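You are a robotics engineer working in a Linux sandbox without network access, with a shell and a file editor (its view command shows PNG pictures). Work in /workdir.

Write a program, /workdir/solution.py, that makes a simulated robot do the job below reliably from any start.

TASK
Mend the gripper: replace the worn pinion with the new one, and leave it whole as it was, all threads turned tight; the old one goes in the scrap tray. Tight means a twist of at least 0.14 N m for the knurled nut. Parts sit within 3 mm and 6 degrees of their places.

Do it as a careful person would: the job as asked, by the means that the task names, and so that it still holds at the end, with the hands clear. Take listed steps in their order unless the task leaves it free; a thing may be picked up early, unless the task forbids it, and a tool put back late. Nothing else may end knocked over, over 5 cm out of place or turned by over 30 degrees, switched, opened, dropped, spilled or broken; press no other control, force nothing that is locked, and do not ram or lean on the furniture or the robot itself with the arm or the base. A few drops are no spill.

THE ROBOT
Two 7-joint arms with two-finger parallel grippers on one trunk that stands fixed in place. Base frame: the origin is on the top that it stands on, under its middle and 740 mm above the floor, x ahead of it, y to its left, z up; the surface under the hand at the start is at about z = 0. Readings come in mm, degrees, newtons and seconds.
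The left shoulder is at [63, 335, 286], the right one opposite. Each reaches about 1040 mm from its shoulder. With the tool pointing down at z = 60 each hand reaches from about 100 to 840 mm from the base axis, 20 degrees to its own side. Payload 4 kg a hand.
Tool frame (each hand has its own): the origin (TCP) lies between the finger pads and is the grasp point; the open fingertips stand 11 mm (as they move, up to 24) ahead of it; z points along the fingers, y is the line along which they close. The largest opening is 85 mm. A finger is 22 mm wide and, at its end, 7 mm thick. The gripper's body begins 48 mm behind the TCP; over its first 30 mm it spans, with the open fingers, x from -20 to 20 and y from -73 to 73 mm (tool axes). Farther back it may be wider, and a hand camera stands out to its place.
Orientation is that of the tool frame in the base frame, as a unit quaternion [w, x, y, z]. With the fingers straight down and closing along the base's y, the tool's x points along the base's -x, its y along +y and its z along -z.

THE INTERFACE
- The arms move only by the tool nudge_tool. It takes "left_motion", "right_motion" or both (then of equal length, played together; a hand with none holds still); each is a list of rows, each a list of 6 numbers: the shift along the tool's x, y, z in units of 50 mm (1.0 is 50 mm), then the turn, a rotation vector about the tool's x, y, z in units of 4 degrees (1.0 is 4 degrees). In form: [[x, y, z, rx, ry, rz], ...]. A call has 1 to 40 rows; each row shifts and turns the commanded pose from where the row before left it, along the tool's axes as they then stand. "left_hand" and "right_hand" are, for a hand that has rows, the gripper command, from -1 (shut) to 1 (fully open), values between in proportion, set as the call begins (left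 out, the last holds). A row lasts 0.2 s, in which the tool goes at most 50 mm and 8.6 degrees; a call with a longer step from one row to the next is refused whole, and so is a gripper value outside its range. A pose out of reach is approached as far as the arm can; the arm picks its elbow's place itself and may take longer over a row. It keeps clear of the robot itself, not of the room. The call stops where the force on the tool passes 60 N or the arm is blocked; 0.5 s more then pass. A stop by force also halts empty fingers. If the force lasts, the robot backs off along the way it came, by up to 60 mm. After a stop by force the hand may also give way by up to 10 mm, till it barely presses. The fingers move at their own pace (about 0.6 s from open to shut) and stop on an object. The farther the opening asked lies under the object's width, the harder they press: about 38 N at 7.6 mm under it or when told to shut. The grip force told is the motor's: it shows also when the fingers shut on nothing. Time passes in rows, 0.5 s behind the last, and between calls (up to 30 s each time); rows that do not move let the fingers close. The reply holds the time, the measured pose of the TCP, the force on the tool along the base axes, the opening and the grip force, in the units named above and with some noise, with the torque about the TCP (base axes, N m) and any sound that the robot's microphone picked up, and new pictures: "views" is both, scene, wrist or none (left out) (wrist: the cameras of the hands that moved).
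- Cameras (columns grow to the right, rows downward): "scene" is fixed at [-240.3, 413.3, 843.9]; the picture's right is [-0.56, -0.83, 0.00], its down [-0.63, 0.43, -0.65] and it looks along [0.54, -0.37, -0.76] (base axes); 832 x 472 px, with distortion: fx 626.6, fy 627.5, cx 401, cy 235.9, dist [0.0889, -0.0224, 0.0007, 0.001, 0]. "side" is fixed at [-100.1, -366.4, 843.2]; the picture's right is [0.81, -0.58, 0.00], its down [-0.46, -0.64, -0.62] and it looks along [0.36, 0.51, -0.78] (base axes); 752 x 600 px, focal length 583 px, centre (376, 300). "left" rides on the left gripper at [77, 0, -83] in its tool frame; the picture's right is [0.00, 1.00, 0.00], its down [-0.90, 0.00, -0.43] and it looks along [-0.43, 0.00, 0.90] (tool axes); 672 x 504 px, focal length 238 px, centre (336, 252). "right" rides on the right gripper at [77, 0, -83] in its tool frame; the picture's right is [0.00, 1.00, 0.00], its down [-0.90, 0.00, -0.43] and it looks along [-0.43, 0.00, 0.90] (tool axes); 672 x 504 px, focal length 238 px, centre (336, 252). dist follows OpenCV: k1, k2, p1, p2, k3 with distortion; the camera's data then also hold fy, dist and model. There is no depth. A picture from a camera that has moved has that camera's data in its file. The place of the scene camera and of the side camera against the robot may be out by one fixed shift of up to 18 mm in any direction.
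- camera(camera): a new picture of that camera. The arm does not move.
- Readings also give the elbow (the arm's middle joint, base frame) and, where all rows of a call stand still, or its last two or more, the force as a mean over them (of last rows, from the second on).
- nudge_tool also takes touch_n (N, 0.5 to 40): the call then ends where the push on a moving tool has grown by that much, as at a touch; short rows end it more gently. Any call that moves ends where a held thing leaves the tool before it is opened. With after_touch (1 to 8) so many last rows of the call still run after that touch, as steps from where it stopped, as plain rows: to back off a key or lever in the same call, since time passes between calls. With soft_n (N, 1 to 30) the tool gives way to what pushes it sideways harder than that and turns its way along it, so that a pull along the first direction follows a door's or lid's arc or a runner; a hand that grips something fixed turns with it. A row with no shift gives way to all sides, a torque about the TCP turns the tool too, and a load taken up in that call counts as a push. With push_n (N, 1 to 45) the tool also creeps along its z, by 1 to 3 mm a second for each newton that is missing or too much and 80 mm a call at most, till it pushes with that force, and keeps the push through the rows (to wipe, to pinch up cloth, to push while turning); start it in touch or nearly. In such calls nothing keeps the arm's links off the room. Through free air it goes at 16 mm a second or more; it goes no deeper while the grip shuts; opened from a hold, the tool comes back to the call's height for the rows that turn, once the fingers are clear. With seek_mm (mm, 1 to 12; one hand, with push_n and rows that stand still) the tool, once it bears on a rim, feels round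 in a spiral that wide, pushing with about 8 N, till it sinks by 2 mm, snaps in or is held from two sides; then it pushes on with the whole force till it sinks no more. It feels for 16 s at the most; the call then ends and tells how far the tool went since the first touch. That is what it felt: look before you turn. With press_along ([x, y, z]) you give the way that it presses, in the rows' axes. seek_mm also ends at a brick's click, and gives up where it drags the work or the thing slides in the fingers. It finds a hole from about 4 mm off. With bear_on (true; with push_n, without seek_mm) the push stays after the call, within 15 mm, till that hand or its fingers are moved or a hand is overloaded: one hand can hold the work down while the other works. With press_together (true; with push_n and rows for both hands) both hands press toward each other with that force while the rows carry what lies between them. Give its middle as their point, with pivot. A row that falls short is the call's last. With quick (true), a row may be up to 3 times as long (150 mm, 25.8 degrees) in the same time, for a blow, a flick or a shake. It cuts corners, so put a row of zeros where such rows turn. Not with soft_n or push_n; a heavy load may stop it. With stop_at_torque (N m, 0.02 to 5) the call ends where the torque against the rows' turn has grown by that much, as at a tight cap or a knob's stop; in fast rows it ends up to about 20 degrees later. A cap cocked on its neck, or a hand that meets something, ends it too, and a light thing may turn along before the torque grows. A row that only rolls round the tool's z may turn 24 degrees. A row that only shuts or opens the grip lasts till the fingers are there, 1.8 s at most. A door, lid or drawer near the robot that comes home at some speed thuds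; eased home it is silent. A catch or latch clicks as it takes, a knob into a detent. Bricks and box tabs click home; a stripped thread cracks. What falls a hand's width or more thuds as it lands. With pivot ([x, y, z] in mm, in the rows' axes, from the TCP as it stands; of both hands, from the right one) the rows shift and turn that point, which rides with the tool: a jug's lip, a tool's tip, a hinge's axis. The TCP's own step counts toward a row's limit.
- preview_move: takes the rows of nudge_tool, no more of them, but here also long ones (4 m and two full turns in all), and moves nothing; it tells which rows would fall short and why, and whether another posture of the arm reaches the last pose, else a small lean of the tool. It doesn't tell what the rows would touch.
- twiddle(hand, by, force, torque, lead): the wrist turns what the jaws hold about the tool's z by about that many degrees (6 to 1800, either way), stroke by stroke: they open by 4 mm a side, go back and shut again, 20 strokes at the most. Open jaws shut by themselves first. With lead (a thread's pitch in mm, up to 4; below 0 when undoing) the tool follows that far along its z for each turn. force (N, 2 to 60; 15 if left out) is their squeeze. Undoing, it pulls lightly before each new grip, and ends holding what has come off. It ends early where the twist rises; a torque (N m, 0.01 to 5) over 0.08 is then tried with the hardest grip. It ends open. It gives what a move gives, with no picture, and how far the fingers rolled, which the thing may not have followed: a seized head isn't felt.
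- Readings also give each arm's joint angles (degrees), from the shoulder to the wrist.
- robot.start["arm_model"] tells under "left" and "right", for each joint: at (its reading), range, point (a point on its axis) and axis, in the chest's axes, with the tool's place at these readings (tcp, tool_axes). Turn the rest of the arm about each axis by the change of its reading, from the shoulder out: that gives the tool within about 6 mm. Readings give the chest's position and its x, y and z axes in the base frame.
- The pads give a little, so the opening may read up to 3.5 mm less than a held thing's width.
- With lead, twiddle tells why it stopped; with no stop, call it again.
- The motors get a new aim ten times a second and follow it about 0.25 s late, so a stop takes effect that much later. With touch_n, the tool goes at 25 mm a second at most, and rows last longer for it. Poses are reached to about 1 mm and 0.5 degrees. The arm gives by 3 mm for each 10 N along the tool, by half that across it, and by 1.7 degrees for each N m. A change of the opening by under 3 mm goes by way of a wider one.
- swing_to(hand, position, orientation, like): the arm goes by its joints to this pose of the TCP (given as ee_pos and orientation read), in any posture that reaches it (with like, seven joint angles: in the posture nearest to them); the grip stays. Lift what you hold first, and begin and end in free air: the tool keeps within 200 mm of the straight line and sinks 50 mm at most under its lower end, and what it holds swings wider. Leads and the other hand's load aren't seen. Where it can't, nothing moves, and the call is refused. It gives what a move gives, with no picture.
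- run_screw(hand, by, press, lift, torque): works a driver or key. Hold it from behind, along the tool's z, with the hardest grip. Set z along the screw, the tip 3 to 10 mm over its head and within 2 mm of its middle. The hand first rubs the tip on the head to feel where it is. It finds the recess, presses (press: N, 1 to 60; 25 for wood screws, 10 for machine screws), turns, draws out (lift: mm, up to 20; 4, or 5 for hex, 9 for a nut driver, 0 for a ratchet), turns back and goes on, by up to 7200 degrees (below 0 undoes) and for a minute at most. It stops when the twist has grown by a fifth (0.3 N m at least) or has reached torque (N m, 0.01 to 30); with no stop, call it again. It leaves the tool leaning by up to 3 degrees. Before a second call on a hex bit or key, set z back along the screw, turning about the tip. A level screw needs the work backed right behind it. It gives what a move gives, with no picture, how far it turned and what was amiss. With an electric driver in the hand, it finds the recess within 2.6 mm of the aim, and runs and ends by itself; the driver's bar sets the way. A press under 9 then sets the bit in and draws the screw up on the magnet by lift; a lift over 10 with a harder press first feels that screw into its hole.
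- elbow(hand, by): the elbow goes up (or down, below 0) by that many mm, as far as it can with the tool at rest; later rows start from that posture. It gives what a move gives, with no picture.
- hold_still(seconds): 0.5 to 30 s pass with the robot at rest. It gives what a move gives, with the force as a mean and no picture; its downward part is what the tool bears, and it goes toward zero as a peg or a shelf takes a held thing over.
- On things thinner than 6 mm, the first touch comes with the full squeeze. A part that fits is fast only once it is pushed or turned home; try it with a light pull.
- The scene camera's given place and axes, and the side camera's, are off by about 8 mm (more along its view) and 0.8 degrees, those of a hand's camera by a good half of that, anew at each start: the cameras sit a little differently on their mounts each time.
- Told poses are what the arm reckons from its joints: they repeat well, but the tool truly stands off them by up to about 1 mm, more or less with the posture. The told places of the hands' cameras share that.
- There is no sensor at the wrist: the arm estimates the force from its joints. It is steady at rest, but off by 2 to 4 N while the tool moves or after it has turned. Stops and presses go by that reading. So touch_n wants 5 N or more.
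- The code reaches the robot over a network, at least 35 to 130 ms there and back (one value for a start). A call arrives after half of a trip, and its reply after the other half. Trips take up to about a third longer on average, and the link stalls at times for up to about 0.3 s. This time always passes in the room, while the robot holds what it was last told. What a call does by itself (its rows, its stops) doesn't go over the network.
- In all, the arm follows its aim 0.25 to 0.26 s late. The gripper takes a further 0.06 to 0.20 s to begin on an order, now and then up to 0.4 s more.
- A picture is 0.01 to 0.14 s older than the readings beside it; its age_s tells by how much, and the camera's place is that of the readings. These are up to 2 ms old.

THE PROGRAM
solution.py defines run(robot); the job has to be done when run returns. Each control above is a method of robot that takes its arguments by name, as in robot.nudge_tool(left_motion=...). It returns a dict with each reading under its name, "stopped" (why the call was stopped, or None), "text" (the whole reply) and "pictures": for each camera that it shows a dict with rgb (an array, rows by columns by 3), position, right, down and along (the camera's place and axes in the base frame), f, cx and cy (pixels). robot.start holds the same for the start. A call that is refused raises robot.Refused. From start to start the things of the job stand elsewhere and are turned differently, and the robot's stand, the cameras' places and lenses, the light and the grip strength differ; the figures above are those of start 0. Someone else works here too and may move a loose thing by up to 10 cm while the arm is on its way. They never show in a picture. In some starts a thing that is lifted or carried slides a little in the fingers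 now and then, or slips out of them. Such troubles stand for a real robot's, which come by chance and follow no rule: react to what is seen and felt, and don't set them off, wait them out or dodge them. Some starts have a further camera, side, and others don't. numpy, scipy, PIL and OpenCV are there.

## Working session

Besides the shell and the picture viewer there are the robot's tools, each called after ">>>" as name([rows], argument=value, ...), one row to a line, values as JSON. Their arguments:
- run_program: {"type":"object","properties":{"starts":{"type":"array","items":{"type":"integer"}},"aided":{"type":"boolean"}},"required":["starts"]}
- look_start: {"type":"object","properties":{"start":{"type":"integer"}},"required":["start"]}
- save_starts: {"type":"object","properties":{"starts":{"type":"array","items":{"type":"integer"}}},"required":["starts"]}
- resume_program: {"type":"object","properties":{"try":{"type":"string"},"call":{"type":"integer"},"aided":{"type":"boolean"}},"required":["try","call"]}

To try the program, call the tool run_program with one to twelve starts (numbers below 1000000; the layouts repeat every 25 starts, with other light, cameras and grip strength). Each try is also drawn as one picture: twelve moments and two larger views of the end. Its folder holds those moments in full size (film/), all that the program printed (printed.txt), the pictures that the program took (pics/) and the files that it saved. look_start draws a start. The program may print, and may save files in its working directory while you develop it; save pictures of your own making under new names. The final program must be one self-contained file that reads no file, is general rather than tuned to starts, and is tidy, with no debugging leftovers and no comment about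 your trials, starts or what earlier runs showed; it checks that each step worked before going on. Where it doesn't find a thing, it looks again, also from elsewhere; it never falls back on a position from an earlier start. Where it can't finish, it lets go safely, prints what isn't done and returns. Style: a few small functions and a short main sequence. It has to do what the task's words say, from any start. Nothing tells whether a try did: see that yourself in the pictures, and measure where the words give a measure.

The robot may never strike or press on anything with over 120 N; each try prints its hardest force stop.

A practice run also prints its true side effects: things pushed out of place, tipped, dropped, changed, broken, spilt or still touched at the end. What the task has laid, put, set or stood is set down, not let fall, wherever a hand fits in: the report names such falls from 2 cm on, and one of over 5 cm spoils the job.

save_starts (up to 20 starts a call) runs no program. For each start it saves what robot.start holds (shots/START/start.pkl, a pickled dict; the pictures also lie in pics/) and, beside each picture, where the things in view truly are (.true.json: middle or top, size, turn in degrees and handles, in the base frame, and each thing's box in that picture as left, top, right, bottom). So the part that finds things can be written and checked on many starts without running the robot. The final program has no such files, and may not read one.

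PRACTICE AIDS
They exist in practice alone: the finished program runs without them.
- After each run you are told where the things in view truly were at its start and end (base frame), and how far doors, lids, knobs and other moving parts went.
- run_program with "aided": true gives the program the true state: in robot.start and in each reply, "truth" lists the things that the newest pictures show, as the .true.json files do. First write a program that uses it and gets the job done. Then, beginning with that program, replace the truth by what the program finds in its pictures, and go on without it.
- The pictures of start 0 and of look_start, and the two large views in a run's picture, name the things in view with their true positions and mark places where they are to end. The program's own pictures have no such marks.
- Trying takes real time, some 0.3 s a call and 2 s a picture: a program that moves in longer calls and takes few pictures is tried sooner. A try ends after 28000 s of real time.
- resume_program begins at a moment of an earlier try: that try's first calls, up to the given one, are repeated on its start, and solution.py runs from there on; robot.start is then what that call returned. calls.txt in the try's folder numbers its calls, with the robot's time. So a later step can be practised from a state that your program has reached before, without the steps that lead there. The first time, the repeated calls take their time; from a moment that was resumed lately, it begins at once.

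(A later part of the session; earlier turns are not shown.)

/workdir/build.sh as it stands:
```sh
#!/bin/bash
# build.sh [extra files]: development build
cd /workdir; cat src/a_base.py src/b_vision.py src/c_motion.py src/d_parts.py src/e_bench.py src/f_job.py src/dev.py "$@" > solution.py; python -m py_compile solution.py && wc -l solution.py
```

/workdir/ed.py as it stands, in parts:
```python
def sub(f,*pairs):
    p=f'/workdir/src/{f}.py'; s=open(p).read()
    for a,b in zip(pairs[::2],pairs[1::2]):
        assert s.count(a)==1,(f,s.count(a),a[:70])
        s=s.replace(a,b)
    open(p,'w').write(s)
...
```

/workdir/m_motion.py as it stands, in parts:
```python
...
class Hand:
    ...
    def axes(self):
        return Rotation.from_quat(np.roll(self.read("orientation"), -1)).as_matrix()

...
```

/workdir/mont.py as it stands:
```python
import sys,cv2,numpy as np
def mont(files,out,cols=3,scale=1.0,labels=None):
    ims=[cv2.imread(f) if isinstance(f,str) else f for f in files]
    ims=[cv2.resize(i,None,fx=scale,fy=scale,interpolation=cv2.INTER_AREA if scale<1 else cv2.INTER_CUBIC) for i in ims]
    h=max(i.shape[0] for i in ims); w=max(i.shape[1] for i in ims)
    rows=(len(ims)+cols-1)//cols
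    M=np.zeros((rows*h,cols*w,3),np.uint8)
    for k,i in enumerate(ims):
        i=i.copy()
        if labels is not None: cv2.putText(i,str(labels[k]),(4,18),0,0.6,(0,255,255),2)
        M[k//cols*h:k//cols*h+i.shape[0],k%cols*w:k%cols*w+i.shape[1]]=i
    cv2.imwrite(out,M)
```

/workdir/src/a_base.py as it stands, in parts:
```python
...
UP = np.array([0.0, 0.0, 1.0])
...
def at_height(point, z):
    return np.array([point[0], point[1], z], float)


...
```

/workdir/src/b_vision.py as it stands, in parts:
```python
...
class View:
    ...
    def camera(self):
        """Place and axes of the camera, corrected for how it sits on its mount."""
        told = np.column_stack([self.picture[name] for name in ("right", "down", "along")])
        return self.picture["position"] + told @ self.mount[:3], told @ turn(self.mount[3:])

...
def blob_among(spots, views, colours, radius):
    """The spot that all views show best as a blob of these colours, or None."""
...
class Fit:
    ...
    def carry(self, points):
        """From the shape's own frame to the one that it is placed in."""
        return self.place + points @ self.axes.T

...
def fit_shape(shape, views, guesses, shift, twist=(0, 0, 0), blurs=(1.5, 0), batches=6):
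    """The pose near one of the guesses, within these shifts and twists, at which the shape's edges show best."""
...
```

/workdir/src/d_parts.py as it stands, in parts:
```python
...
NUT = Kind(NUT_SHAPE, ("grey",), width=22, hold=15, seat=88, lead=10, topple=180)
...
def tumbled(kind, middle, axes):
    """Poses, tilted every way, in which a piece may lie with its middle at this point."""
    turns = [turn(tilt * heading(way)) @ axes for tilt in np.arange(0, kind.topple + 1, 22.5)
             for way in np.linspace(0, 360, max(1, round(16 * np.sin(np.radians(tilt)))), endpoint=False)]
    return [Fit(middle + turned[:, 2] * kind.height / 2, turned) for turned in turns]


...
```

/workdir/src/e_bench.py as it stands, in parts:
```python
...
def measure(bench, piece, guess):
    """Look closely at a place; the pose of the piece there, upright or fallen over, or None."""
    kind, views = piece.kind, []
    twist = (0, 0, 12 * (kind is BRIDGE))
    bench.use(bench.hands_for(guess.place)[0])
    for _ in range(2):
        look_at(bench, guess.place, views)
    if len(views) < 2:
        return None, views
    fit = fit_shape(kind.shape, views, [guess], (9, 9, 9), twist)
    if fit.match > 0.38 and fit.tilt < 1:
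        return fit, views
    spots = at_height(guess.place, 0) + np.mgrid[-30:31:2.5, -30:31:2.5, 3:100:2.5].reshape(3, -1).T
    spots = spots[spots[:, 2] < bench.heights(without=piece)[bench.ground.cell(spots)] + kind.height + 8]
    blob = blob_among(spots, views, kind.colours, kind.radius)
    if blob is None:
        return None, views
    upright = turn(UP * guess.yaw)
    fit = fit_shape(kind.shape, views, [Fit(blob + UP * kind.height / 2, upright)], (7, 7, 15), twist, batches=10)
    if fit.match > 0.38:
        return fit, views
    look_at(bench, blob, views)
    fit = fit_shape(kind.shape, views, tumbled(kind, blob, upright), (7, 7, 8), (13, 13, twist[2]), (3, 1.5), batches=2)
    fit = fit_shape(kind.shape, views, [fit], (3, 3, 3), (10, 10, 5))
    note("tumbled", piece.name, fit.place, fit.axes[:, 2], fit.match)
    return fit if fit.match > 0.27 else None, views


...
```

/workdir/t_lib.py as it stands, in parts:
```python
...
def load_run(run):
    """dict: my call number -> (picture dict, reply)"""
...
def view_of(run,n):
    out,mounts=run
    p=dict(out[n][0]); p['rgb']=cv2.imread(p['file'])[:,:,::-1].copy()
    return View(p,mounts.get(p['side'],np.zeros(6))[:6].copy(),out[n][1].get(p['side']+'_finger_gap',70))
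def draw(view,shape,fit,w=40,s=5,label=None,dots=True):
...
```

```bash
cd /workdir && cat t_lib.py t_drop.py tr.sh ed.py && ./build.sh
```

```text
import pickle,time,sys,glob,os,re,json
for _f in ('a_base','b_vision','c_motion','d_parts','e_bench','f_job'): exec(open(f'/workdir/src/{_f}.py').read())
from mont import mont
np.set_printoptions(suppress=True,linewidth=160,precision=2)
def note(*a): pass
def load_run(run):
    """dict: my call number -> (picture dict, reply)"""
    d=glob.glob(f'/workdir/runs/{run}*')[0]
    log=pickle.load(open(d+'/log.pkl','rb'))
    fs=[f for f in sorted(glob.glob(d+'/pics/*.png'),key=lambda f:int(os.path.basename(f).split('_')[0])) if not os.path.basename(f).startswith('000')]
    calls=[(n,r,p) for n,name,k,r,p in log if p]
    fs=fs[len(fs)-len(calls):]
    out={}
    for (n,r,p),f in zip(calls,fs):
        side=list(p)[0]; out[n]=(dict(p[side],file=f,side=side),r)
    mounts={}
    side='right'
    for l in open(d+'/trace.txt'):
        m=re.match(r'\d+ \w+ ([lr])',l)
        if m: side={'l':'left','r':'right'}[m.group(1)]
        if '# calibration' in l: mounts[side]=np.array(json.loads(l[l.index('['):l.index(']')+1]))
    return out,mounts
def view_of(run,n):
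    out,mounts=run
    p=dict(out[n][0]); p['rgb']=cv2.imread(p['file'])[:,:,::-1].copy()
    return View(p,mounts.get(p['side'],np.zeros(6))[:6].copy(),out[n][1].get(p['side']+'_finger_gap',70))
def draw(view,shape,fit,w=40,s=5,label=None,dots=True):
    c=view.project(fit.place); u,v=int(c.real),int(c.imag)
    im=cv2.resize(cv2.getRectSubPix(np.clip(view.rgb*1.4,0,255).astype(np.uint8)[:,:,::-1].copy(),(2*w+1,2*w+1),(u,v)),None,fx=s,fy=s,interpolation=cv2.INTER_CUBIC)
    if dots:
        p,t=shape.edges(fit,view.camera()[0])
        for q in view.project(fit.place+p@fit.axes.T):
            cv2.circle(im,(int(round((q.real-u+w+.5)*s-.5)),int(round((q.imag-v+w+.5)*s-.5))),1,(255,0,255),-1)
    if label: cv2.putText(im,str(label),(4,16),0,0.5,(0,255,255),1)
    return im
from t_lib import *
name=sys.argv[1]
run=load_run(name); 
if not run[1]: run=(run[0],load_run(sys.argv[2])[1])
ims=[]
for l in open(glob.glob(f'runs/{name}*')[0]+'/trace.txt'):
    m=re.search(r'# DROP (.*) (\d+) (\d+) (\[.*\]) (\S+) (\S+)',l)
    if m:
        c=np.array(json.loads(m.group(4)),float)
        for n in run[0]:
            if int(m.group(2))<n<=int(m.group(3)):
                ims.append(draw(view_of(run,n),None,Fit(c,np.eye(3)),w=50,s=3,label=f'{m.group(1)} {n}',dots=False))
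mont(ims,4,'v/m.png') if False else cv2.imwrite('v/m.png',np.vstack([np.hstack(ims[i:i+4]) for i in range(0,len(ims)//4*4,4)]))
#!/bin/bash
# tr.sh run from to : compact trace
awk -v a=$2 -v b=$3 '$1+0>0{n=$1} n>=a&&n<=b' /workdir/runs/$1/trace.txt | grep -v " camer \| previ .*every row" | sed -e 's/ Mz[-0-9.]*//' -e "s/'right_hand'/rh/; s/'left_hand'/lh/; s/'touch_n'/tn/; s/; the commanded pose.*one//; s/ nudge//" | ( [ -z "$J" ] && sed -e 's/ J\[[^]]*\]//' || cat ) | cut -c1-${W:-210}
def sub(f,*pairs):
    p=f'/workdir/src/{f}.py'; s=open(p).read()
    for a,b in zip(pairs[::2],pairs[1::2]):
        assert s.count(a)==1,(f,s.count(a),a[:70])
        s=s.replace(a,b)
    open(p,'w').write(s)
def between(f,a,b,new):
    p=f'/workdir/src/{f}.py'; s=open(p).read()
    assert s.count(a)==1,(f,s.count(a),a)
    i=s.index(a); j=s.index(b,i+1) if b else len(s)
    open(p,'w').write(s[:i]+new+s[j:])
1273 solution.py
```

```bash
cd /workdir && grep "DROP" runs/013_start7/trace.txt; cat > t_tumb.py <<'EOF'
from t_lib import *
run=load_run('013_start7'); run=(run[0],load_run('011_start7')[1])
ims=[]
for lo,hi,c in [(27,39,(314,-79,11)),(56,68,(314,176,10))]:
    ns=[n for n in run[0] if lo<n<=hi]
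    vs=[view_of(run,n) for n in ns]
    print(ns,[np.round(v.camera()[0]) for v in vs])
    c=np.array(c,float)
    for views in (vs[:3],vs[-3:]):
        t0=time.time()
        spots = at_height(c+[5,-6,0], 0) + np.mgrid[-30:31:2.5, -30:31:2.5, 3:100:2.5].reshape(3, -1).T
        spots=spots[spots[:,2]<32+30+8]
        blob=blob_among(spots,views[:2],NUT.colours,NUT.radius)
        print('blob',blob)
        up=fit_shape(NUT.shape, views[:2], [Fit(blob + UP * 15, np.eye(3))], (7, 7, 15), (0,0,0), batches=10)
        print('upright',up.place,up.match)
        fit = fit_shape(NUT.shape, views, tumbled(NUT, blob, np.eye(3)), (7, 7, 8), (13, 13, 0), (3, 1.5), batches=2)
        print('t1',fit.place,fit.axes[:,2],fit.match,time.time()-t0)
        fit = fit_shape(NUT.shape, views, [fit], (3, 3, 3), (10, 10, 5))
        print('t2',fit.place,fit.axes[:,2],fit.match,fit.carry(-UP*15),fit.tilt,time.time()-t0)
        ims+= [draw(v,NUT.shape,fit,w=45,s=3) for v in views]
cv2.imwrite('v/m.png',np.vstack([np.hstack(ims[i:i+6]) for i in range(0,len(ims),6)]))
EOF
python t_tumb.py
```

```text
   # DROP nut 27 39 [314.0, -79.0, 11.0] -42.0 90
   # DROP nut 56 68 [314.0, 176.0, 10.0] 10.0 78
   # DROP bridge 85 97 [296.0, -187.0, 9.0] -78.0 0
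   # DROP bearing 114 126 [257.0, 34.0, 4.0] -83.0 0
   # DROP new pinion 143 155 [317.0, -331.0, 11.0] -89.0 0
[30, 33, 36, 39] [array([351.,  -8., 162.]), array([ 373., -132.,  162.]), array([237., -62., 162.]), array([ 339., -154.,  162.])]
blob [311.5 -82.5  15.5]
upright [318.08 -73.69  19.13] 0.24019621649387696
t1 [305.4  -89.73   8.87] [-0.7  -0.7  -0.17] 0.38023913724203173 15.440258264541626
t2 [305.28 -89.67   8.7 ] [-0.66 -0.74 -0.12] 0.26054392833484114 [315.16 -78.52  10.43] 96.63125892057148 15.801794290542603
blob [311.5 -82.5  13. ]
upright [310.46 -72.97  42.82] 0.18269668978267772
t1 [303.64 -90.76  10.27] [-0.71 -0.71  0.01] 0.37918723959833767 15.532764911651611
t2 [304.53 -91.07  10.56] [-0.66 -0.75  0.04] 0.29172807010510127 [314.48 -79.86   9.94] 87.61964011489144 15.92201828956604
[59, 62, 65, 68] [array([352., 245., 162.]), array([238., 192., 161.]), array([359., 109., 161.]), array([369., 234., 161.])]
blob [314.  177.5  15.5]
upright [314.13 184.15  12.73] 0.2392606480125619
t1 [311.27 190.32  12.54] [-0.21  0.95  0.21] 0.43186098638559545 15.152271747589111
t2 [311.56 189.85  11.95] [-0.2   0.96  0.19] 0.30616451895123975 [314.55 175.43   9.07] 78.95616073814287 15.480887651443481
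blob [314.  177.5  15.5]
upright [317.3  170.04  11.8 ] 0.26960537054014916
t1 [310.96 190.48  12.97] [-0.22  0.95  0.23] 0.4205814244396657 14.732272624969482
t2 [311.28 190.52  13.32] [-0.2   0.95  0.24] 0.29006796111204247 [314.31 176.27   9.75] 76.25843449498397 15.043943166732788
```

View /workdir/v/m.png

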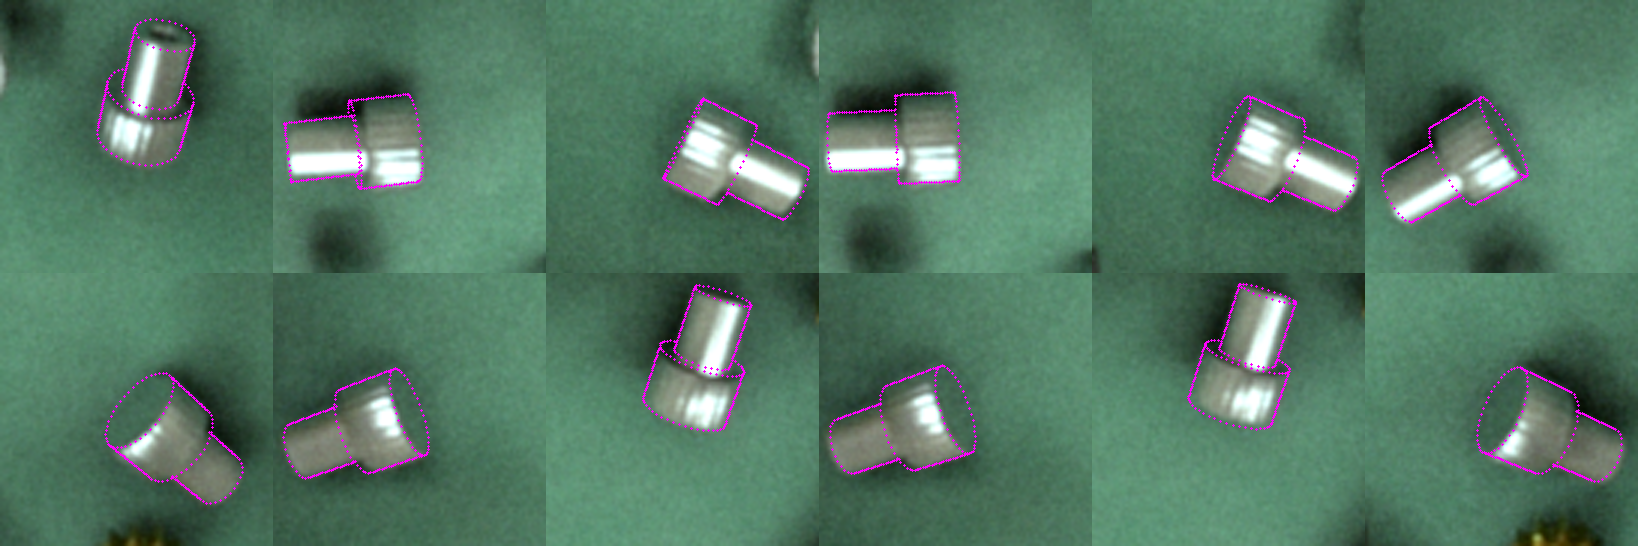

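```bash
cd /workdir && python - <<'EOF'
from ed import *
sub('e_bench','''    fit = fit_shape(kind.shape, views, [fit], (3, 3, 3), (10, 10, 5))
''','''    fit = fit_shape(kind.shape, views, [fit], (3, 3, 3), (10, 10, 5), (1.5, 1))
''','''fit if fit.match > 0.27 else None, views''','''fit if fit.match > 0.3 else None, views''')
EOF
sed -i 's/(3, 3, 3), (10, 10, 5))/(3, 3, 3), (10, 10, 5),(1.5,1))/' t_tumb.py; python t_tumb.py | grep t2; ./build.sh; free -m; nproc
```

```text
t2 [305.31 -89.94   8.66] [-0.65 -0.75 -0.12] 0.3440252908364615 [315.08 -78.7   10.46] 96.88830788897886 16.632854223251343
t2 [304.09 -91.17  10.77] [-0.67 -0.74  0.05] 0.3620181560347982 [314.18 -80.09  10.06] 87.28215057675644 15.875248432159424
t2 [311.35 190.18  12.36] [-0.2   0.96  0.2 ] 0.3934555378248037 [314.39 175.8    9.37] 78.49190533718345 14.531924724578857
t2 [311.08 190.31  12.74] [-0.21  0.95  0.22] 0.38036914535342176 [314.29 176.03   9.46] 77.38024886984762 15.370476007461548
1273 solution.py
               total        used        free      shared  buff/cache   available
Mem:            3984         324        3575          13         303        3659
Swap:              0           0           0
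2
```

>>> run_program(starts=[6,9,0,3], aided=true)

```text
start 6: the program ran to its end; ended at 606 s after 379 calls; force stops 0; side effects: none; picture: runs/017_start6/film.png
truly, at the start (base frame, mm): gripper housing middle [225.0, 49.0, 34.0], turned -66.0 degrees; finger rack middle [223.0, 37.0, 52.0], turned -66.0 degrees; finger rack middle [227.0, 60.0, 52.0], turned 114.0 degrees; pinion middle [57.0, 242.0, 11.0], turned 130.0 degrees; bearing bridge middle [225.0, 49.0, 61.0], turned -66.0 degrees; knurled nut middle [191.0, 34.0, 73.0], turned -66.0 degrees; knurled nut middle [259.0, 64.0, 73.0], turned -66.0 degrees; worn pinion middle [225.0, 49.0, 37.0], turned -66.0 degrees; scrap tray top [200.0, -170.0, 4.0], turned 90.0 degrees; leaflet middle [474.0, 37.0, 133.0], turned -98.0 degrees; scrap tray middle [200.0, -170.0, 8.0], turned -90.0 degrees; spares dish middle [200.0, 320.0, 8.0], turned -90.0 degrees
truly, at the end (base frame, mm): gripper housing middle [225.0, 48.0, 34.0], turned -66.0 degrees; finger rack middle [223.0, 37.0, 52.0], turned -66.0 degrees; finger rack middle [227.0, 60.0, 52.0], turned 114.0 degrees; pinion middle [224.0, 48.0, 37.0], turned 175.0 degrees; bearing bridge middle [225.0, 49.0, 61.0], turned -66.0 degrees; knurled nut middle [191.0, 33.0, 79.0], turned -173.0 degrees; knurled nut middle [167.0, 172.0, 15.0], turned -125.0 degrees; worn pinion middle [212.0, -155.0, 15.0], turned -115.0 degrees; scrap tray top [200.0, -170.0, 4.0], turned 90.0 degrees; scrap tray middle [200.0, -170.0, 8.0], turned -90.0 degrees; leaflet middle [474.0, 37.0, 133.0], turned -98.0 degrees; spares dish middle [200.0, 320.0, 8.0], turned -90.0 degrees
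The bridge: it slipped out of the fingers.
The first nut: the right hand did not get where it was sent.
Stopped, because the right hand did not get where it was sent. Not done: screw on the first nut, screw on the second nut.
real 719 sim 605.3 calls 379 MB 206

start 9: the program ran to its end; ended at 927 s after 447 calls; force stops 0; side effects: none; picture: runs/017_start9/film.png
truly, at the start (base frame, mm): gripper housing middle [166.0, 46.0, 34.0], turned -101.0 degrees; finger rack middle [158.0, 37.0, 52.0], turned -101.0 degrees; finger rack middle [174.0, 54.0, 52.0], turned 79.0 degrees; pinion middle [98.0, 229.0, 11.0], turned 16.0 degrees; bearing bridge middle [166.0, 46.0, 61.0], turned -101.0 degrees; knurled nut middle [130.0, 52.0, 73.0], turned -101.0 degrees; knurled nut middle [202.0, 39.0, 73.0], turned -101.0 degrees; worn pinion middle [166.0, 46.0, 37.0], turned -101.0 degrees; scrap tray top [200.0, -270.0, 4.0], turned 90.0 degrees; leaflet middle [468.0, -15.0, 133.0], turned -99.0 degrees; spares dish middle [200.0, 220.0, 8.0], turned -90.0 degrees; scrap tray middle [200.0, -270.0, 8.0], turned -90.0 degrees
truly, at the end (base frame, mm): gripper housing middle [166.0, 45.0, 34.0], turned -101.0 degrees; finger rack middle [158.0, 37.0, 52.0], turned -101.0 degrees; finger rack middle [174.0, 54.0, 52.0], turned 79.0 degrees; pinion middle [166.0, 46.0, 37.0], turned 79.0 degrees; bearing bridge middle [165.0, 46.0, 61.0], turned -100.0 degrees; knurled nut middle [130.0, 52.0, 73.0], turned 179.0 degrees; knurled nut middle [348.0, 49.0, 10.0], turned -153.0 degrees; worn pinion middle [218.0, -262.0, 15.0], turned -121.0 degrees; scrap tray top [200.0, -270.0, 4.0], turned 90.0 degrees; scrap tray middle [200.0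, -270.0, 8.0], turned -90.0 degrees; spares dish middle [200.0, 220.0, 8.0], turned -90.0 degrees
The bearing: it slipped out of the fingers.
The second nut: the fingers met something on their way down.
The second nut: the fingers met something on their way down.
The second nut: the fingers met something on their way down.
The second nut: the fingers met something on their way down.
The second nut: the fingers met something on their way down.
The second nut: the fingers met something on their way down.
Stopped, because the second nut gives trouble again and again. Not done: screw on the second nut.
real 1162 sim 926.9 calls 447 MB 206

start 0: the program ran to its end; ended at 898 s after 456 calls; force stops 0; side effects: none; picture: runs/017_start0/film.png
truly, at the start (base frame, mm): gripper housing middle [216.0, 82.0, 34.0], turned -49.0 degrees; finger rack middle [217.0, 71.0, 52.0], turned -49.0 degrees; finger rack middle [214.0, 94.0, 52.0], turned 131.0 degrees; pinion middle [31.0, 81.0, 11.0], turned 100.0 degrees; bearing bridge middle [216.0, 82.0, 61.0], turned -49.0 degrees; knurled nut middle [188.0, 58.0, 73.0], turned -49.0 degrees; knurled nut middle [244.0, 107.0, 73.0], turned -49.0 degrees; worn pinion middle [216.0, 82.0, 37.0], turned -49.0 degrees; scrap tray top [200.0, -170.0, 4.0], turned 90.0 degrees; leaflet middle [466.0, 99.0, 133.0], turned -80.0 degrees; scrap tray middle [200.0, -170.0, 8.0], turned -90.0 degrees; spares dish middle [200.0, 320.0, 8.0], turned -90.0 degrees
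truly, at the end (base frame, mm): gripper housing middle [216.0, 82.0, 34.0], turned -49.0 degrees; finger rack middle [217.0, 70.0, 52.0], turned -49.0 degrees; finger rack middle [214.0, 94.0, 52.0], turned 131.0 degrees; pinion middle [215.0, 82.0, 37.0], turned 11.0 degrees; bearing bridge middle [216.0, 82.0, 61.0], turned -48.0 degrees; knurled nut middle [188.0, 58.0, 73.0], turned -148.0 degrees; knurled nut middle [244.0, 107.0, 73.0], turned -136.0 degrees; worn pinion middle [213.0, -157.0, 15.0], turned -74.0 degrees; scrap tray top [200.0, -170.0, 4.0], turned 90.0 degrees; spares dish middle [200.0, 320.0, 8.0], turned -90.0 degrees
The new pinion: it slipped out of the fingers.
real 1175 sim 898.2 calls 456 MB 206

start 3: the program ran to its end; ended at 796 s after 395 calls; force stops 0; side effects: none; picture: runs/017_start3/film.png
truly, at the start (base frame, mm): gripper housing middle [170.0, 81.0, 34.0], turned -66.0 degrees; finger rack middle [168.0, 70.0, 52.0], turned -66.0 degrees; finger rack middle [172.0, 93.0, 52.0], turned 114.0 degrees; pinion middle [211.0, 454.0, 11.0], turned -27.0 degrees; bearing bridge middle [170.0, 81.0, 61.0], turned -66.0 degrees; knurled nut middle [136.0, 67.0, 73.0], turned -66.0 degrees; knurled nut middle [204.0, 96.0, 73.0], turned -66.0 degrees; worn pinion middle [170.0, 81.0, 37.0], turned -66.0 degrees; scrap tray top [200.0, -170.0, 4.0], turned 90.0 degrees; leaflet middle [431.0, 104.0, 133.0], turned -84.0 degrees; scrap tray middle [200.0, -170.0, 8.0], turned -90.0 degrees; spares dish middle [200.0, 320.0, 8.0], turned -90.0 degrees
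truly, at the end (base frame, mm): gripper housing middle [170.0, 81.0, 34.0], turned -66.0 degrees; finger rack middle [168.0, 69.0, 52.0], turned -66.0 degrees; finger rack middle [172.0, 93.0, 52.0], turned 114.0 degrees; pinion middle [170.0, 81.0, 37.0], turned 22.0 degrees; bearing bridge middle [170.0, 82.0, 61.0], turned -66.0 degrees; knurled nut middle [136.0, 66.0, 73.0], turned -168.0 degrees; knurled nut middle [204.0, 96.0, 73.0], turned -173.0 degrees; worn pinion middle [212.0, -157.0, 15.0], turned -102.0 degrees; scrap tray top [200.0, -170.0, 4.0], turned 90.0 degrees; spares dish middle [200.0, 320.0, 8.0], turned -90.0 degrees
real 997 sim 795.9 calls 395 MB 207
```

```bash
cd /workdir; grep -n "MISHAP" runs/017_start*/trace.txt; tail -30 runs/017_start6/trace.txt | cut -c1-260
```

```text
runs/017_start0/trace.txt:266:   # MISHAP new pinion it slipped out of the fingers
runs/017_start6/trace.txt:358:   # MISHAP bridge it slipped out of the fingers
runs/017_start6/trace.txt:431:   # MISHAP first nut the right hand did not get where it was sent
runs/017_start9/trace.txt:265:   # MISHAP bearing it slipped out of the fingers
runs/017_start9/trace.txt:427:   # MISHAP second nut the fingers met something on their way down
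runs/017_start9/trace.txt:446:   # MISHAP second nut the fingers met something on their way down
runs/017_start9/trace.txt:465:   # MISHAP second nut the fingers met something on their way down
runs/017_start9/trace.txt:484:   # MISHAP second nut the fingers met something on their way down
runs/017_start9/trace.txt:503:   # MISHAP second nut the fingers met something on their way down
runs/017_start9/trace.txt:522:   # MISHAP second nut the fingers met something on their way down
355 nudge r9 {'right_hand': 0.65} t577.8 [310.2,118.5,85.2] [0.1,0.2,0.1] F[2.9,-0.1,1.4] Mz0.02 g70.1/0.2 J[63,41,4,90,176,-49,-58]
356 camer r0  
   # locate first nut [310.0, 118.0, 30.0] [310.12, 118.89, 28.86] 123.7 0.0 0.66 TRUE [310.0, 118.0, 15.0] yaw -141.0 tilt 0
357 previ r9  every row is in reach
358 nudge r17 {'right_hand': -0.15} t582.5 [310.1,119.1,64.5] [-119.9,-0.2,-0.4] F[0.6,0.1,-0.2] Mz0.01 g36.0/0.1 J[88,51,49,92,136,-58,-146]
359 elbow r0 {'by': 46.74} t584.4 [310.1,119.4,64.5] [-119.8,0.0,-0.3] F[-0.4,-0.1,0.4] Mz0.01 g36.0/0.1 J[72,44,18,91,163,-48,-166]
360 nudge r2  t585.3 [309.7,118.6,63.7] [-119.8,-0.1,0.1] F[-0.2,-0.1,0.3] Mz-0.06 g36.0/0.1 J[72,44,18,91,163,-48,-167]
361 nudge r7 {'touch_n': 8} t587.3 [310.1,119.0,37.5] [-119.8,-0.1,0.2] F[0.8,-0.4,0.5] Mz0.1 g36.0/0.0 J[79,48,30,92,150,-47,-156]
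362 nudge r1 {'right_hand': -0.69} t589.0 [310.4,119.1,38.0] [-120.4,-0.1,0.2] F[0.3,-1.8,-0.4] Mz0.02 g21.6/42.2 J[79,48,30,92,150,-48,-157] <knurled nut rel[-2.0,0.6,22.0] tilt0>
363 nudge r5 {'touch_n': 15} t590.6 [309.6,118.5,58.1] [-120.3,-0.1,0.1] F[-1.3,1.0,0.6] Mz0.01 g21.6/42.6 J[83,48,38,92,145,-52,-153] <knurled nut rel[-1.1,1.1,22.1] tilt0>
364 previ r8  every row is in reach
365 nudge r11  t593.6 [190.3,34.1,111.2] [-110.1,-0.2,0.0] F[-1.0,1.2,0.4] Mz0.21 g21.6/43.1 J[104,32,48,115,147,-47,-147] <knurled nut rel[-1.1,0.1,22.2] tilt0>
366 elbow r0 {'by': 25.81} t595.3 [190.4,34.3,111.6] [-110.2,-0.3,-0.0] F[-0.7,1.9,-0.5] Mz0.04 g21.6/42.7 J[87,27,23,114,164,-41,-165] <knurled nut rel[-1.3,0.1,21.6] tilt0>
367 nudge r2  t596.3 [190.3,34.3,111.6] [-109.7,0.3,0.2] F[-0.5,1.7,-1.0] Mz0.04 g21.6/43.3 J[87,27,23,115,164,-41,-164] <knurled nut rel[-1.4,0.1,21.6] tilt0>
368 camer r0  
   # seen_at first nut [190.23, 34.03, 103.6] [-0.84, -0.21, 0.0] 0.29 TRUE [190.0, 33.0, 90.0] yaw -130.0 tilt 0
   # in_hand True
369 nudge r7 {'touch_n': 6.0} t598.6 [190.9,34.5,101.1] [-109.7,0.3,0.2] F[0.2,0.3,1.9] Mz0.09 g21.6/43.2 J[95,30,34,116,155,-41,-155] STOP stopped in row 7 (right hand): the force on the tool changed by as much as was asked; the commanded pose now l <knurled 
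   # slide_on first nut [190.75, 34.11, 101.7, -109.76, 0.0, 0.0] -0.6
370 nudge r2  t599.6 [190.9,34.5,101.1] [-109.5,0.3,0.2] F[0.0,0.1,1.4] Mz0.1 g21.6/42.9 J[95,30,34,116,155,-41,-155] <knurled nut rel[-1.5,0.5,22.1] tilt0>
371 nudge r1 {'right_hand': -0.69} t600.4 [190.9,34.5,101.1] [-109.7,0.3,0.2] F[-0.1,-0.3,1.2] Mz0.08 g21.6/43.5 J[95,30,34,116,155,-41,-155] <knurled nut rel[-1.5,0.5,22.1] tilt0>
372 nudge r6  t601.7 [191.3,34.1,101.0] [-155.3,0.3,-0.2] F[1.5,1.0,0.0] Mz0.05 g21.1/42.8 J[114,43,68,116,130,-56,-175] <knurled nut rel[-0.8,0.9,22.0] tilt0>
   # MISHAP first nut the right hand did not get where it was sent
373 nudge r1 {'right_hand': -0.27} t602.7 [190.4,34.2,100.9] [-155.3,0.3,-0.2] F[-1.1,-0.1,0.1] Mz0.08 g30.7/0.0 J[114,43,68,117,130,-56,-175]
374 nudge r4  t603.5 [190.5,33.8,103.9] [-155.3,0.4,-0.2] F[-0.6,0.3,0.1] Mz0.05 g30.7/0.0 J[115,43,68,116,130,-56,-176]
375 nudge r1 {'right_hand': -0.04} t604.5 [190.5,33.7,103.9] [-155.3,0.3,-0.2] F[-0.8,0.1,0.3] Mz0.05 g40.8/0.0 J[115,43,68,116,130,-56,-176]
376 nudge r4  t605.3 [190.5,33.7,103.9] [-155.3,0.3,-0.2] F[-0.7,0.3,0.3] Mz0.06 g40.8/0.1 J[115,43,68,116,130,-56,-176]
377 previ r17  right hand would fall short: row 1 (row 1: the arm would meet the robot's body; short by 19.0 mm and 0.0 degrees; another posture of the arm reaches t
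378 previ r17  right hand would fall short: row 1 (row 1: the arm would meet the robot's body; short by 19.0 mm and 0.0 degrees; another posture of the arm reaches t
379 previ r20  right hand would fall short: row 1 (row 1: the arm would meet the robot's body; short by 19.0 mm and 0.0 degrees; another posture of the arm reaches t
```

```bash
cd /workdir && grep -h "#" runs/017_start9/trace.txt | cut -c1-220
```

```text
   # lid [165.47, 46.63, 73.11] -10.35 0.47
   # lid [164.77, 45.53, 73.51] -10.35 0.47
   # lid [165.89, 44.85, 73.32] -10.51 0.5
   # lid [165.29, 46.03, 73.11] -10.37 0.45
   # lid [165.94, 46.88, 73.99] -10.27 0.49
   # lid [167.22, 46.18, 73.72] -10.53 0.48
   # lid [167.04, 45.68, 73.72] -10.42 0.46
   # lid [167.22, 46.45, 74.67] -10.5 0.47
   # calibration [1.0, -0.91, 4.53, 0.02, -0.11, 0.32, 166.12, 45.61, -10.78] 0.22 1.8
   # guess new pinion [100.76, 227.03, 15.4] 0.0
   # locate new pinion [100.76, 227.03, 22.0] [97.64, 229.06, 21.73] -60.14 0.0 0.5 TRUE [98.0, 229.0, 11.0] yaw 16.0 tilt 0
   # pull 3.7 [-0.3, -2.1, -1.0]
   # set_down first nut [270.0, 24.0, 0.0] 0.4
   # seen_at first nut [270.0, 24.0, 30.0] [0.44, 0.52, 0.0] 0.45 TRUE [270.0, 24.0, 15.0] yaw 155.0 tilt 0
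   # pull 4.2 [-1.8, -0.6, 0.7]
   # set_down second nut [284.0, 88.0, 0.0] 0.0
   # seen_at second nut [284.0, 88.0, 30.0] [-0.2, -0.48, 0.0] 0.51 TRUE [283.0, 88.0, 15.0] yaw -178.0 tilt 0
   # set_down bridge [274.0, -96.0, 0.0] 0.1
   # seen_at bridge [274.0, -96.0, 18.0] [-0.5, 0.7, 0.0] 0.61 TRUE [274.0, -95.0, 9.0] yaw -100.0 tilt 0
   # set_down bearing [296.0, 152.0, 0.0] -0.2
   # seen_at bearing [296.0, 152.0, 7.0] [-0.41, 0.38, 0.0] 0.41 TRUE [296.0, 152.0, 4.0] yaw -84.0 tilt 0
   # tray [199.89, -270.97, 8.0] 0.0
   # set_down worn pinion [216.48, -263.99, 4.0] -0.91
   # seen_at worn pinion [216.48, -263.99, 26.0] [1.19, 1.84, 0.0] 0.72 TRUE [218.0, -262.0, 15.0] yaw -121.0 tilt 0
   # in_tray [np.float32(0.0), np.float32(0.8333333)]
   # locate new pinion [97.64, 229.06, 22.0] [98.2, 229.01, 22.56] -14.02 0.0 0.48 TRUE [98.0, 229.0, 11.0] yaw 16.0 tilt 0
   # seen_at new pinion [166.84, 46.28, 83.8] [-0.55, 0.35, 0.0] 0.42 TRUE [166.0, 46.0, 73.0] yaw 79.0 tilt 1
   # in_hand True
   # slide_on new pinion [165.97, 45.46, 62.4, -135.78, 0.0, 0.0] 0.1
   # seen_at new pinion [166.12, 45.61, 48.0] [0.19, 0.13, 0.0] 0.35 TRUE [166.0, 46.0, 37.0] yaw 79.0 tilt 0
   # locate bearing [296.0, 152.0, 7.0] [295.75, 152.17, 6.33] 5.0 0.0 0.4 TRUE [296.0, 152.0, 4.0] yaw -84.0 tilt 0
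   # MISHAP bearing it slipped out of the fingers
   # blob [172.82, 75.26, 53.0] 0.6000000238418579
   # tumbled bearing [171.92, 87.34, 60.21] [0.11, 0.89, 0.44] 0.21
   # locate bearing [165.32, 45.26, 40.6] [165.32, 45.26, 40.6] -10.95 0.0 None TRUE [256.0, 119.0, 4.0] yaw -89.0 tilt 0
   # guess bearing [139.57, -69.02, 4.9] 72.53
   # blob [152.07, -39.02, 8.0] 0.11999999731779099
   # locate bearing [139.57, -69.02, 7.0] [139.57, -69.02, 7.0] -11.46 0.0 None TRUE [256.0, 119.0, 4.0] yaw -89.0 tilt 0
   # guess bearing [257.85, 118.38, 4.9] 74.92
   # locate bearing [257.85, 118.38, 7.0] [256.33, 118.8, 6.67] 26.1 0.0 0.41 TRUE [256.0, 119.0, 4.0] yaw -89.0 tilt 0
   # seen_at bearing [166.24, 45.37, 69.2] [0.07, -0.25, 0.0] 0.32 TRUE [166.0, 46.0, 66.0] yaw -44.0 tilt 0
   # in_hand True
   # slide_on bearing [166.03, 45.51, 72.0, -135.78, 0.0, 0.0] 0.3
   # seen_at bearing [166.12, 45.61, 55.0] [0.17, 0.15, 0.0] 0.4 TRUE [166.0, 46.0, 52.0] yaw -44.0 tilt 0
   # locate bridge [274.0, -96.0, 18.0] [273.68, -95.4, 17.92] -9.93 0.0 0.64 TRUE [274.0, -95.0, 9.0] yaw -100.0 tilt 0
   # seen_at bridge [166.34, 45.54, 90.6] [-0.53, -0.18, 0.0] 0.45 TRUE [166.0, 46.0, 82.0] yaw -101.0 tilt 0
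   # in_hand True
   # slide_on bridge [165.88, 45.37, 83.3, -135.78, 0.0, 0.0] -0.1
   # seen_at bridge [166.12, 45.61, 70.0] [-0.52, 0.43, 0.0] 0.42 TRUE [166.0, 46.0, 61.0] yaw -100.0 tilt 0
   # locate first nut [270.0, 24.0, 30.0] [269.62, 24.28, 29.37] 64.87 0.0 0.51 TRUE [270.0, 24.0, 15.0] yaw 155.0 tilt 0
   # seen_at first nut [129.52, 52.18, 104.0] [1.07, 0.82, 0.0] 0.26 TRUE [129.0, 52.0, 89.0] yaw -155.0 tilt 0
   # in_hand True
   # slide_on first nut [129.75, 52.4, 101.2, -100.37, 0.0, 0.0] 0.3
   # seen_at first nut [129.78, 52.53, 88.0] [0.19, 0.0, 0.0] 0.49 TRUE [130.0, 52.0, 73.0] yaw 179.0 tilt 0
   # blob [314.0, 58.0, 35.5] 0.029999999329447746
   # locate second nut [284.0, 88.0, 30.0] [284.0, 88.0, 30.0] 90.13 0.0 None TRUE [348.0, 49.0, 10.0] yaw -153.0 tilt 78
   # guess second nut [348.27, 54.08, 21.0] 43.6
   # blob [348.27, 49.08, 13.0] 0.7900000214576721
   # tumbled second nut [360.81, 42.8, 12.55] [0.89, -0.41, 0.18] 0.36
   # locate second nut [348.27, 54.08, 30.0] [360.81, 42.8, 12.55] -65.65 79.37 0.36 TRUE [348.0, 49.0, 10.0] yaw -153.0 tilt 78
   # MISHAP second nut the fingers met something on their way down
   # blob [348.31, 47.8, 15.5] 0.75
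   # tumbled second nut [360.72, 42.55, 12.51] [0.89, -0.41, 0.18] 0.36
   # locate second nut [360.81, 42.8, 12.88] [360.72, 42.55, 12.51] -101.36 79.51 0.36 TRUE [348.0, 49.0, 10.0] yaw -153.0 tilt 78
   # MISHAP second nut the fingers met something on their way down
   # blob [348.22, 47.55, 13.0] 0.75
   # tumbled second nut [360.85, 42.66, 12.26] [0.9, -0.41, 0.17] 0.34
   # locate second nut [360.72, 42.55, 12.76] [360.85, 42.66, 12.26] -111.66 80.04 0.34 TRUE [348.0, 49.0, 10.0] yaw -153.0 tilt 78
   # MISHAP second nut the fingers met something on their way down
   # blob [348.35, 47.66, 13.0] 0.7699999809265137
   # tumbled second nut [360.92, 42.77, 12.21] [0.9, -0.4, 0.18] 0.36
   # locate second nut [360.85, 42.66, 12.86] [360.92, 42.77, 12.21] -113.37 79.84 0.36 TRUE [348.0, 49.0, 10.0] yaw -153.0 tilt 78
   # MISHAP second nut the fingers met something on their way down
   # blob [348.42, 47.77, 13.0] 0.7699999809265137
   # tumbled second nut [360.97, 42.82, 12.33] [0.9, -0.4, 0.17] 0.36
   # locate second nut [360.92, 42.77, 12.68] [360.97, 42.82, 12.33] -113.34 79.95 0.36 TRUE [348.0, 49.0, 10.0] yaw -153.0 tilt 78
   # MISHAP second nut the fingers met something on their way down
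   # blob [348.47, 47.82, 13.0] 0.7900000214576721
   # tumbled second nut [360.87, 42.6, 12.29] [0.9, -0.41, 0.18] 0.36
   # locate second nut [360.97, 42.82, 12.67] [360.87, 42.6, 12.29] -113.14 79.43 0.36 TRUE [348.0, 49.0, 10.0] yaw -153.0 tilt 78
   # MISHAP second nut the fingers met something on their way down
```

```bash
cd /workdir && J=1 W=230 ./tr.sh 017_start9 395 425
```

```text
395 r2  t789.6 [351.3,46.9,59.3] [155.1,-10.1,0.2] F[0.4,-0.5,1.4] g36.1/0.1 J[51,42,8,96,-20,48,-55]
396 r7 {tn: 8} t791.3 [351.4,48.5,49.8] [155.0,-8.6,-0.5] F[-1.2,0.6,0.0] g36.1/0.0 J[52,42,8,98,-20,44,-56] STOP stopped in row 6 (right hand): the force on the tool changed by as much as was asked; the commanded pose now l
   # MISHAP second nut the fingers met something on their way down
397 r1 {rh: 0.08} t792.4 [350.5,47.3,50.9] [155.3,-9.3,0.0] F[-1.5,-0.5,1.6] g46.0/0.1 J[52,43,8,97,-20,46,-56]
398 r4  t793.8 [351.8,46.7,94.8] [155.3,-10.1,0.2] F[0.4,-0.9,-1.5] g46.0/0.0 J[52,39,9,95,-19,52,-57]
400 r13 {rh: 0.65} t797.4 [361.2,43.0,68.6] [-135.3,-0.3,-0.2] F[0.1,-0.3,-0.3] g69.9/0.0 J[48,40,-4,98,4,43,-10]
403 r17 {rh: 0.65} t801.9 [361.2,42.6,68.1] [-15.3,0.2,-0.1] F[2.3,-2.9,-1.0] g69.9/0.1 J[28,46,-37,97,34,49,85]
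   # blob [348.35, 47.66, 13.0] 0.7699999809265137
406 r31 {rh: 0.65} t809.8 [349.0,47.5,69.1] [119.7,-0.3,0.0] F[0.9,-0.4,0.7] g69.9/0.1 J[68,40,24,100,-23,45,-93]
   # tumbled second nut [360.92, 42.77, 12.21] [0.9, -0.4, 0.18] 0.36
   # locate second nut [360.85, 42.66, 12.86] [360.92, 42.77, 12.21] -113.37 79.84 0.36 TRUE [348.0, 49.0, 10.0] yaw -153.0 tilt 78
409 r8 {rh: -0.15} t830.7 [351.9,46.4,59.5] [155.9,-10.2,-0.0] F[0.6,-1.0,0.1] g36.1/0.1 J[51,42,8,96,-20,48,-54]
410 r2  t831.7 [351.7,47.2,58.0] [155.8,-10.1,-0.1] F[-0.7,-1.6,0.6] g36.1/0.1 J[51,42,8,96,-20,47,-55]
411 r7 {tn: 8} t833.5 [350.9,48.5,49.0] [155.7,-8.8,-0.2] F[-2.2,1.3,1.7] g36.1/0.1 J[52,43,8,97,-20,45,-55] STOP stopped in row 5 (right hand): the force on the tool changed by as much as was asked; the commanded pose now l
   # MISHAP second nut the fingers met something on their way down
412 r1 {rh: 0.08} t834.5 [350.4,48.0,49.3] [155.8,-9.2,0.1] F[-1.6,0.7,3.6] g46.0/0.0 J[52,43,8,97,-20,46,-55]
413 r4  t835.9 [351.4,47.7,93.4] [155.8,-10.1,0.2] F[1.2,1.2,-2.1] g46.0/0.0 J[52,39,9,95,-19,52,-57]
415 r13 {rh: 0.65} t839.6 [360.6,43.4,68.8] [-135.0,-0.4,0.2] F[-1.9,1.2,-1.5] g69.9/0.0 J[48,40,-4,98,4,43,-10]
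418 r17 {rh: 0.65} t844.0 [360.8,42.9,66.2] [-15.1,0.1,-0.4] F[-0.1,-1.2,-0.2] g69.9/0.1 J[29,46,-37,97,35,49,85]
   # blob [348.42, 47.77, 13.0] 0.7699999809265137
421 r31 {rh: 0.65} t852.0 [349.1,47.3,67.8] [119.7,0.0,0.0] F[-0.3,2.1,-0.1] g69.9/0.0 J[68,41,25,100,-23,45,-92]
   # tumbled second nut [360.97, 42.82, 12.33] [0.9, -0.4, 0.17] 0.36
   # locate second nut [360.92, 42.77, 12.68] [360.97, 42.82, 12.33] -113.34 79.95 0.36 TRUE [348.0, 49.0, 10.0] yaw -153.0 tilt 78
424 r8 {rh: -0.15} t872.1 [352.1,46.9,57.8] [155.9,-10.1,0.2] F[-0.4,1.9,-0.6] g36.1/0.1 J[51,42,8,96,-20,48,-54]
425 r2  t873.1 [350.7,47.0,58.8] [155.8,-10.1,0.2] F[0.5,1.0,-1.1] g36.1/0.1 J[51,42,8,96,-20,48,-55]
```

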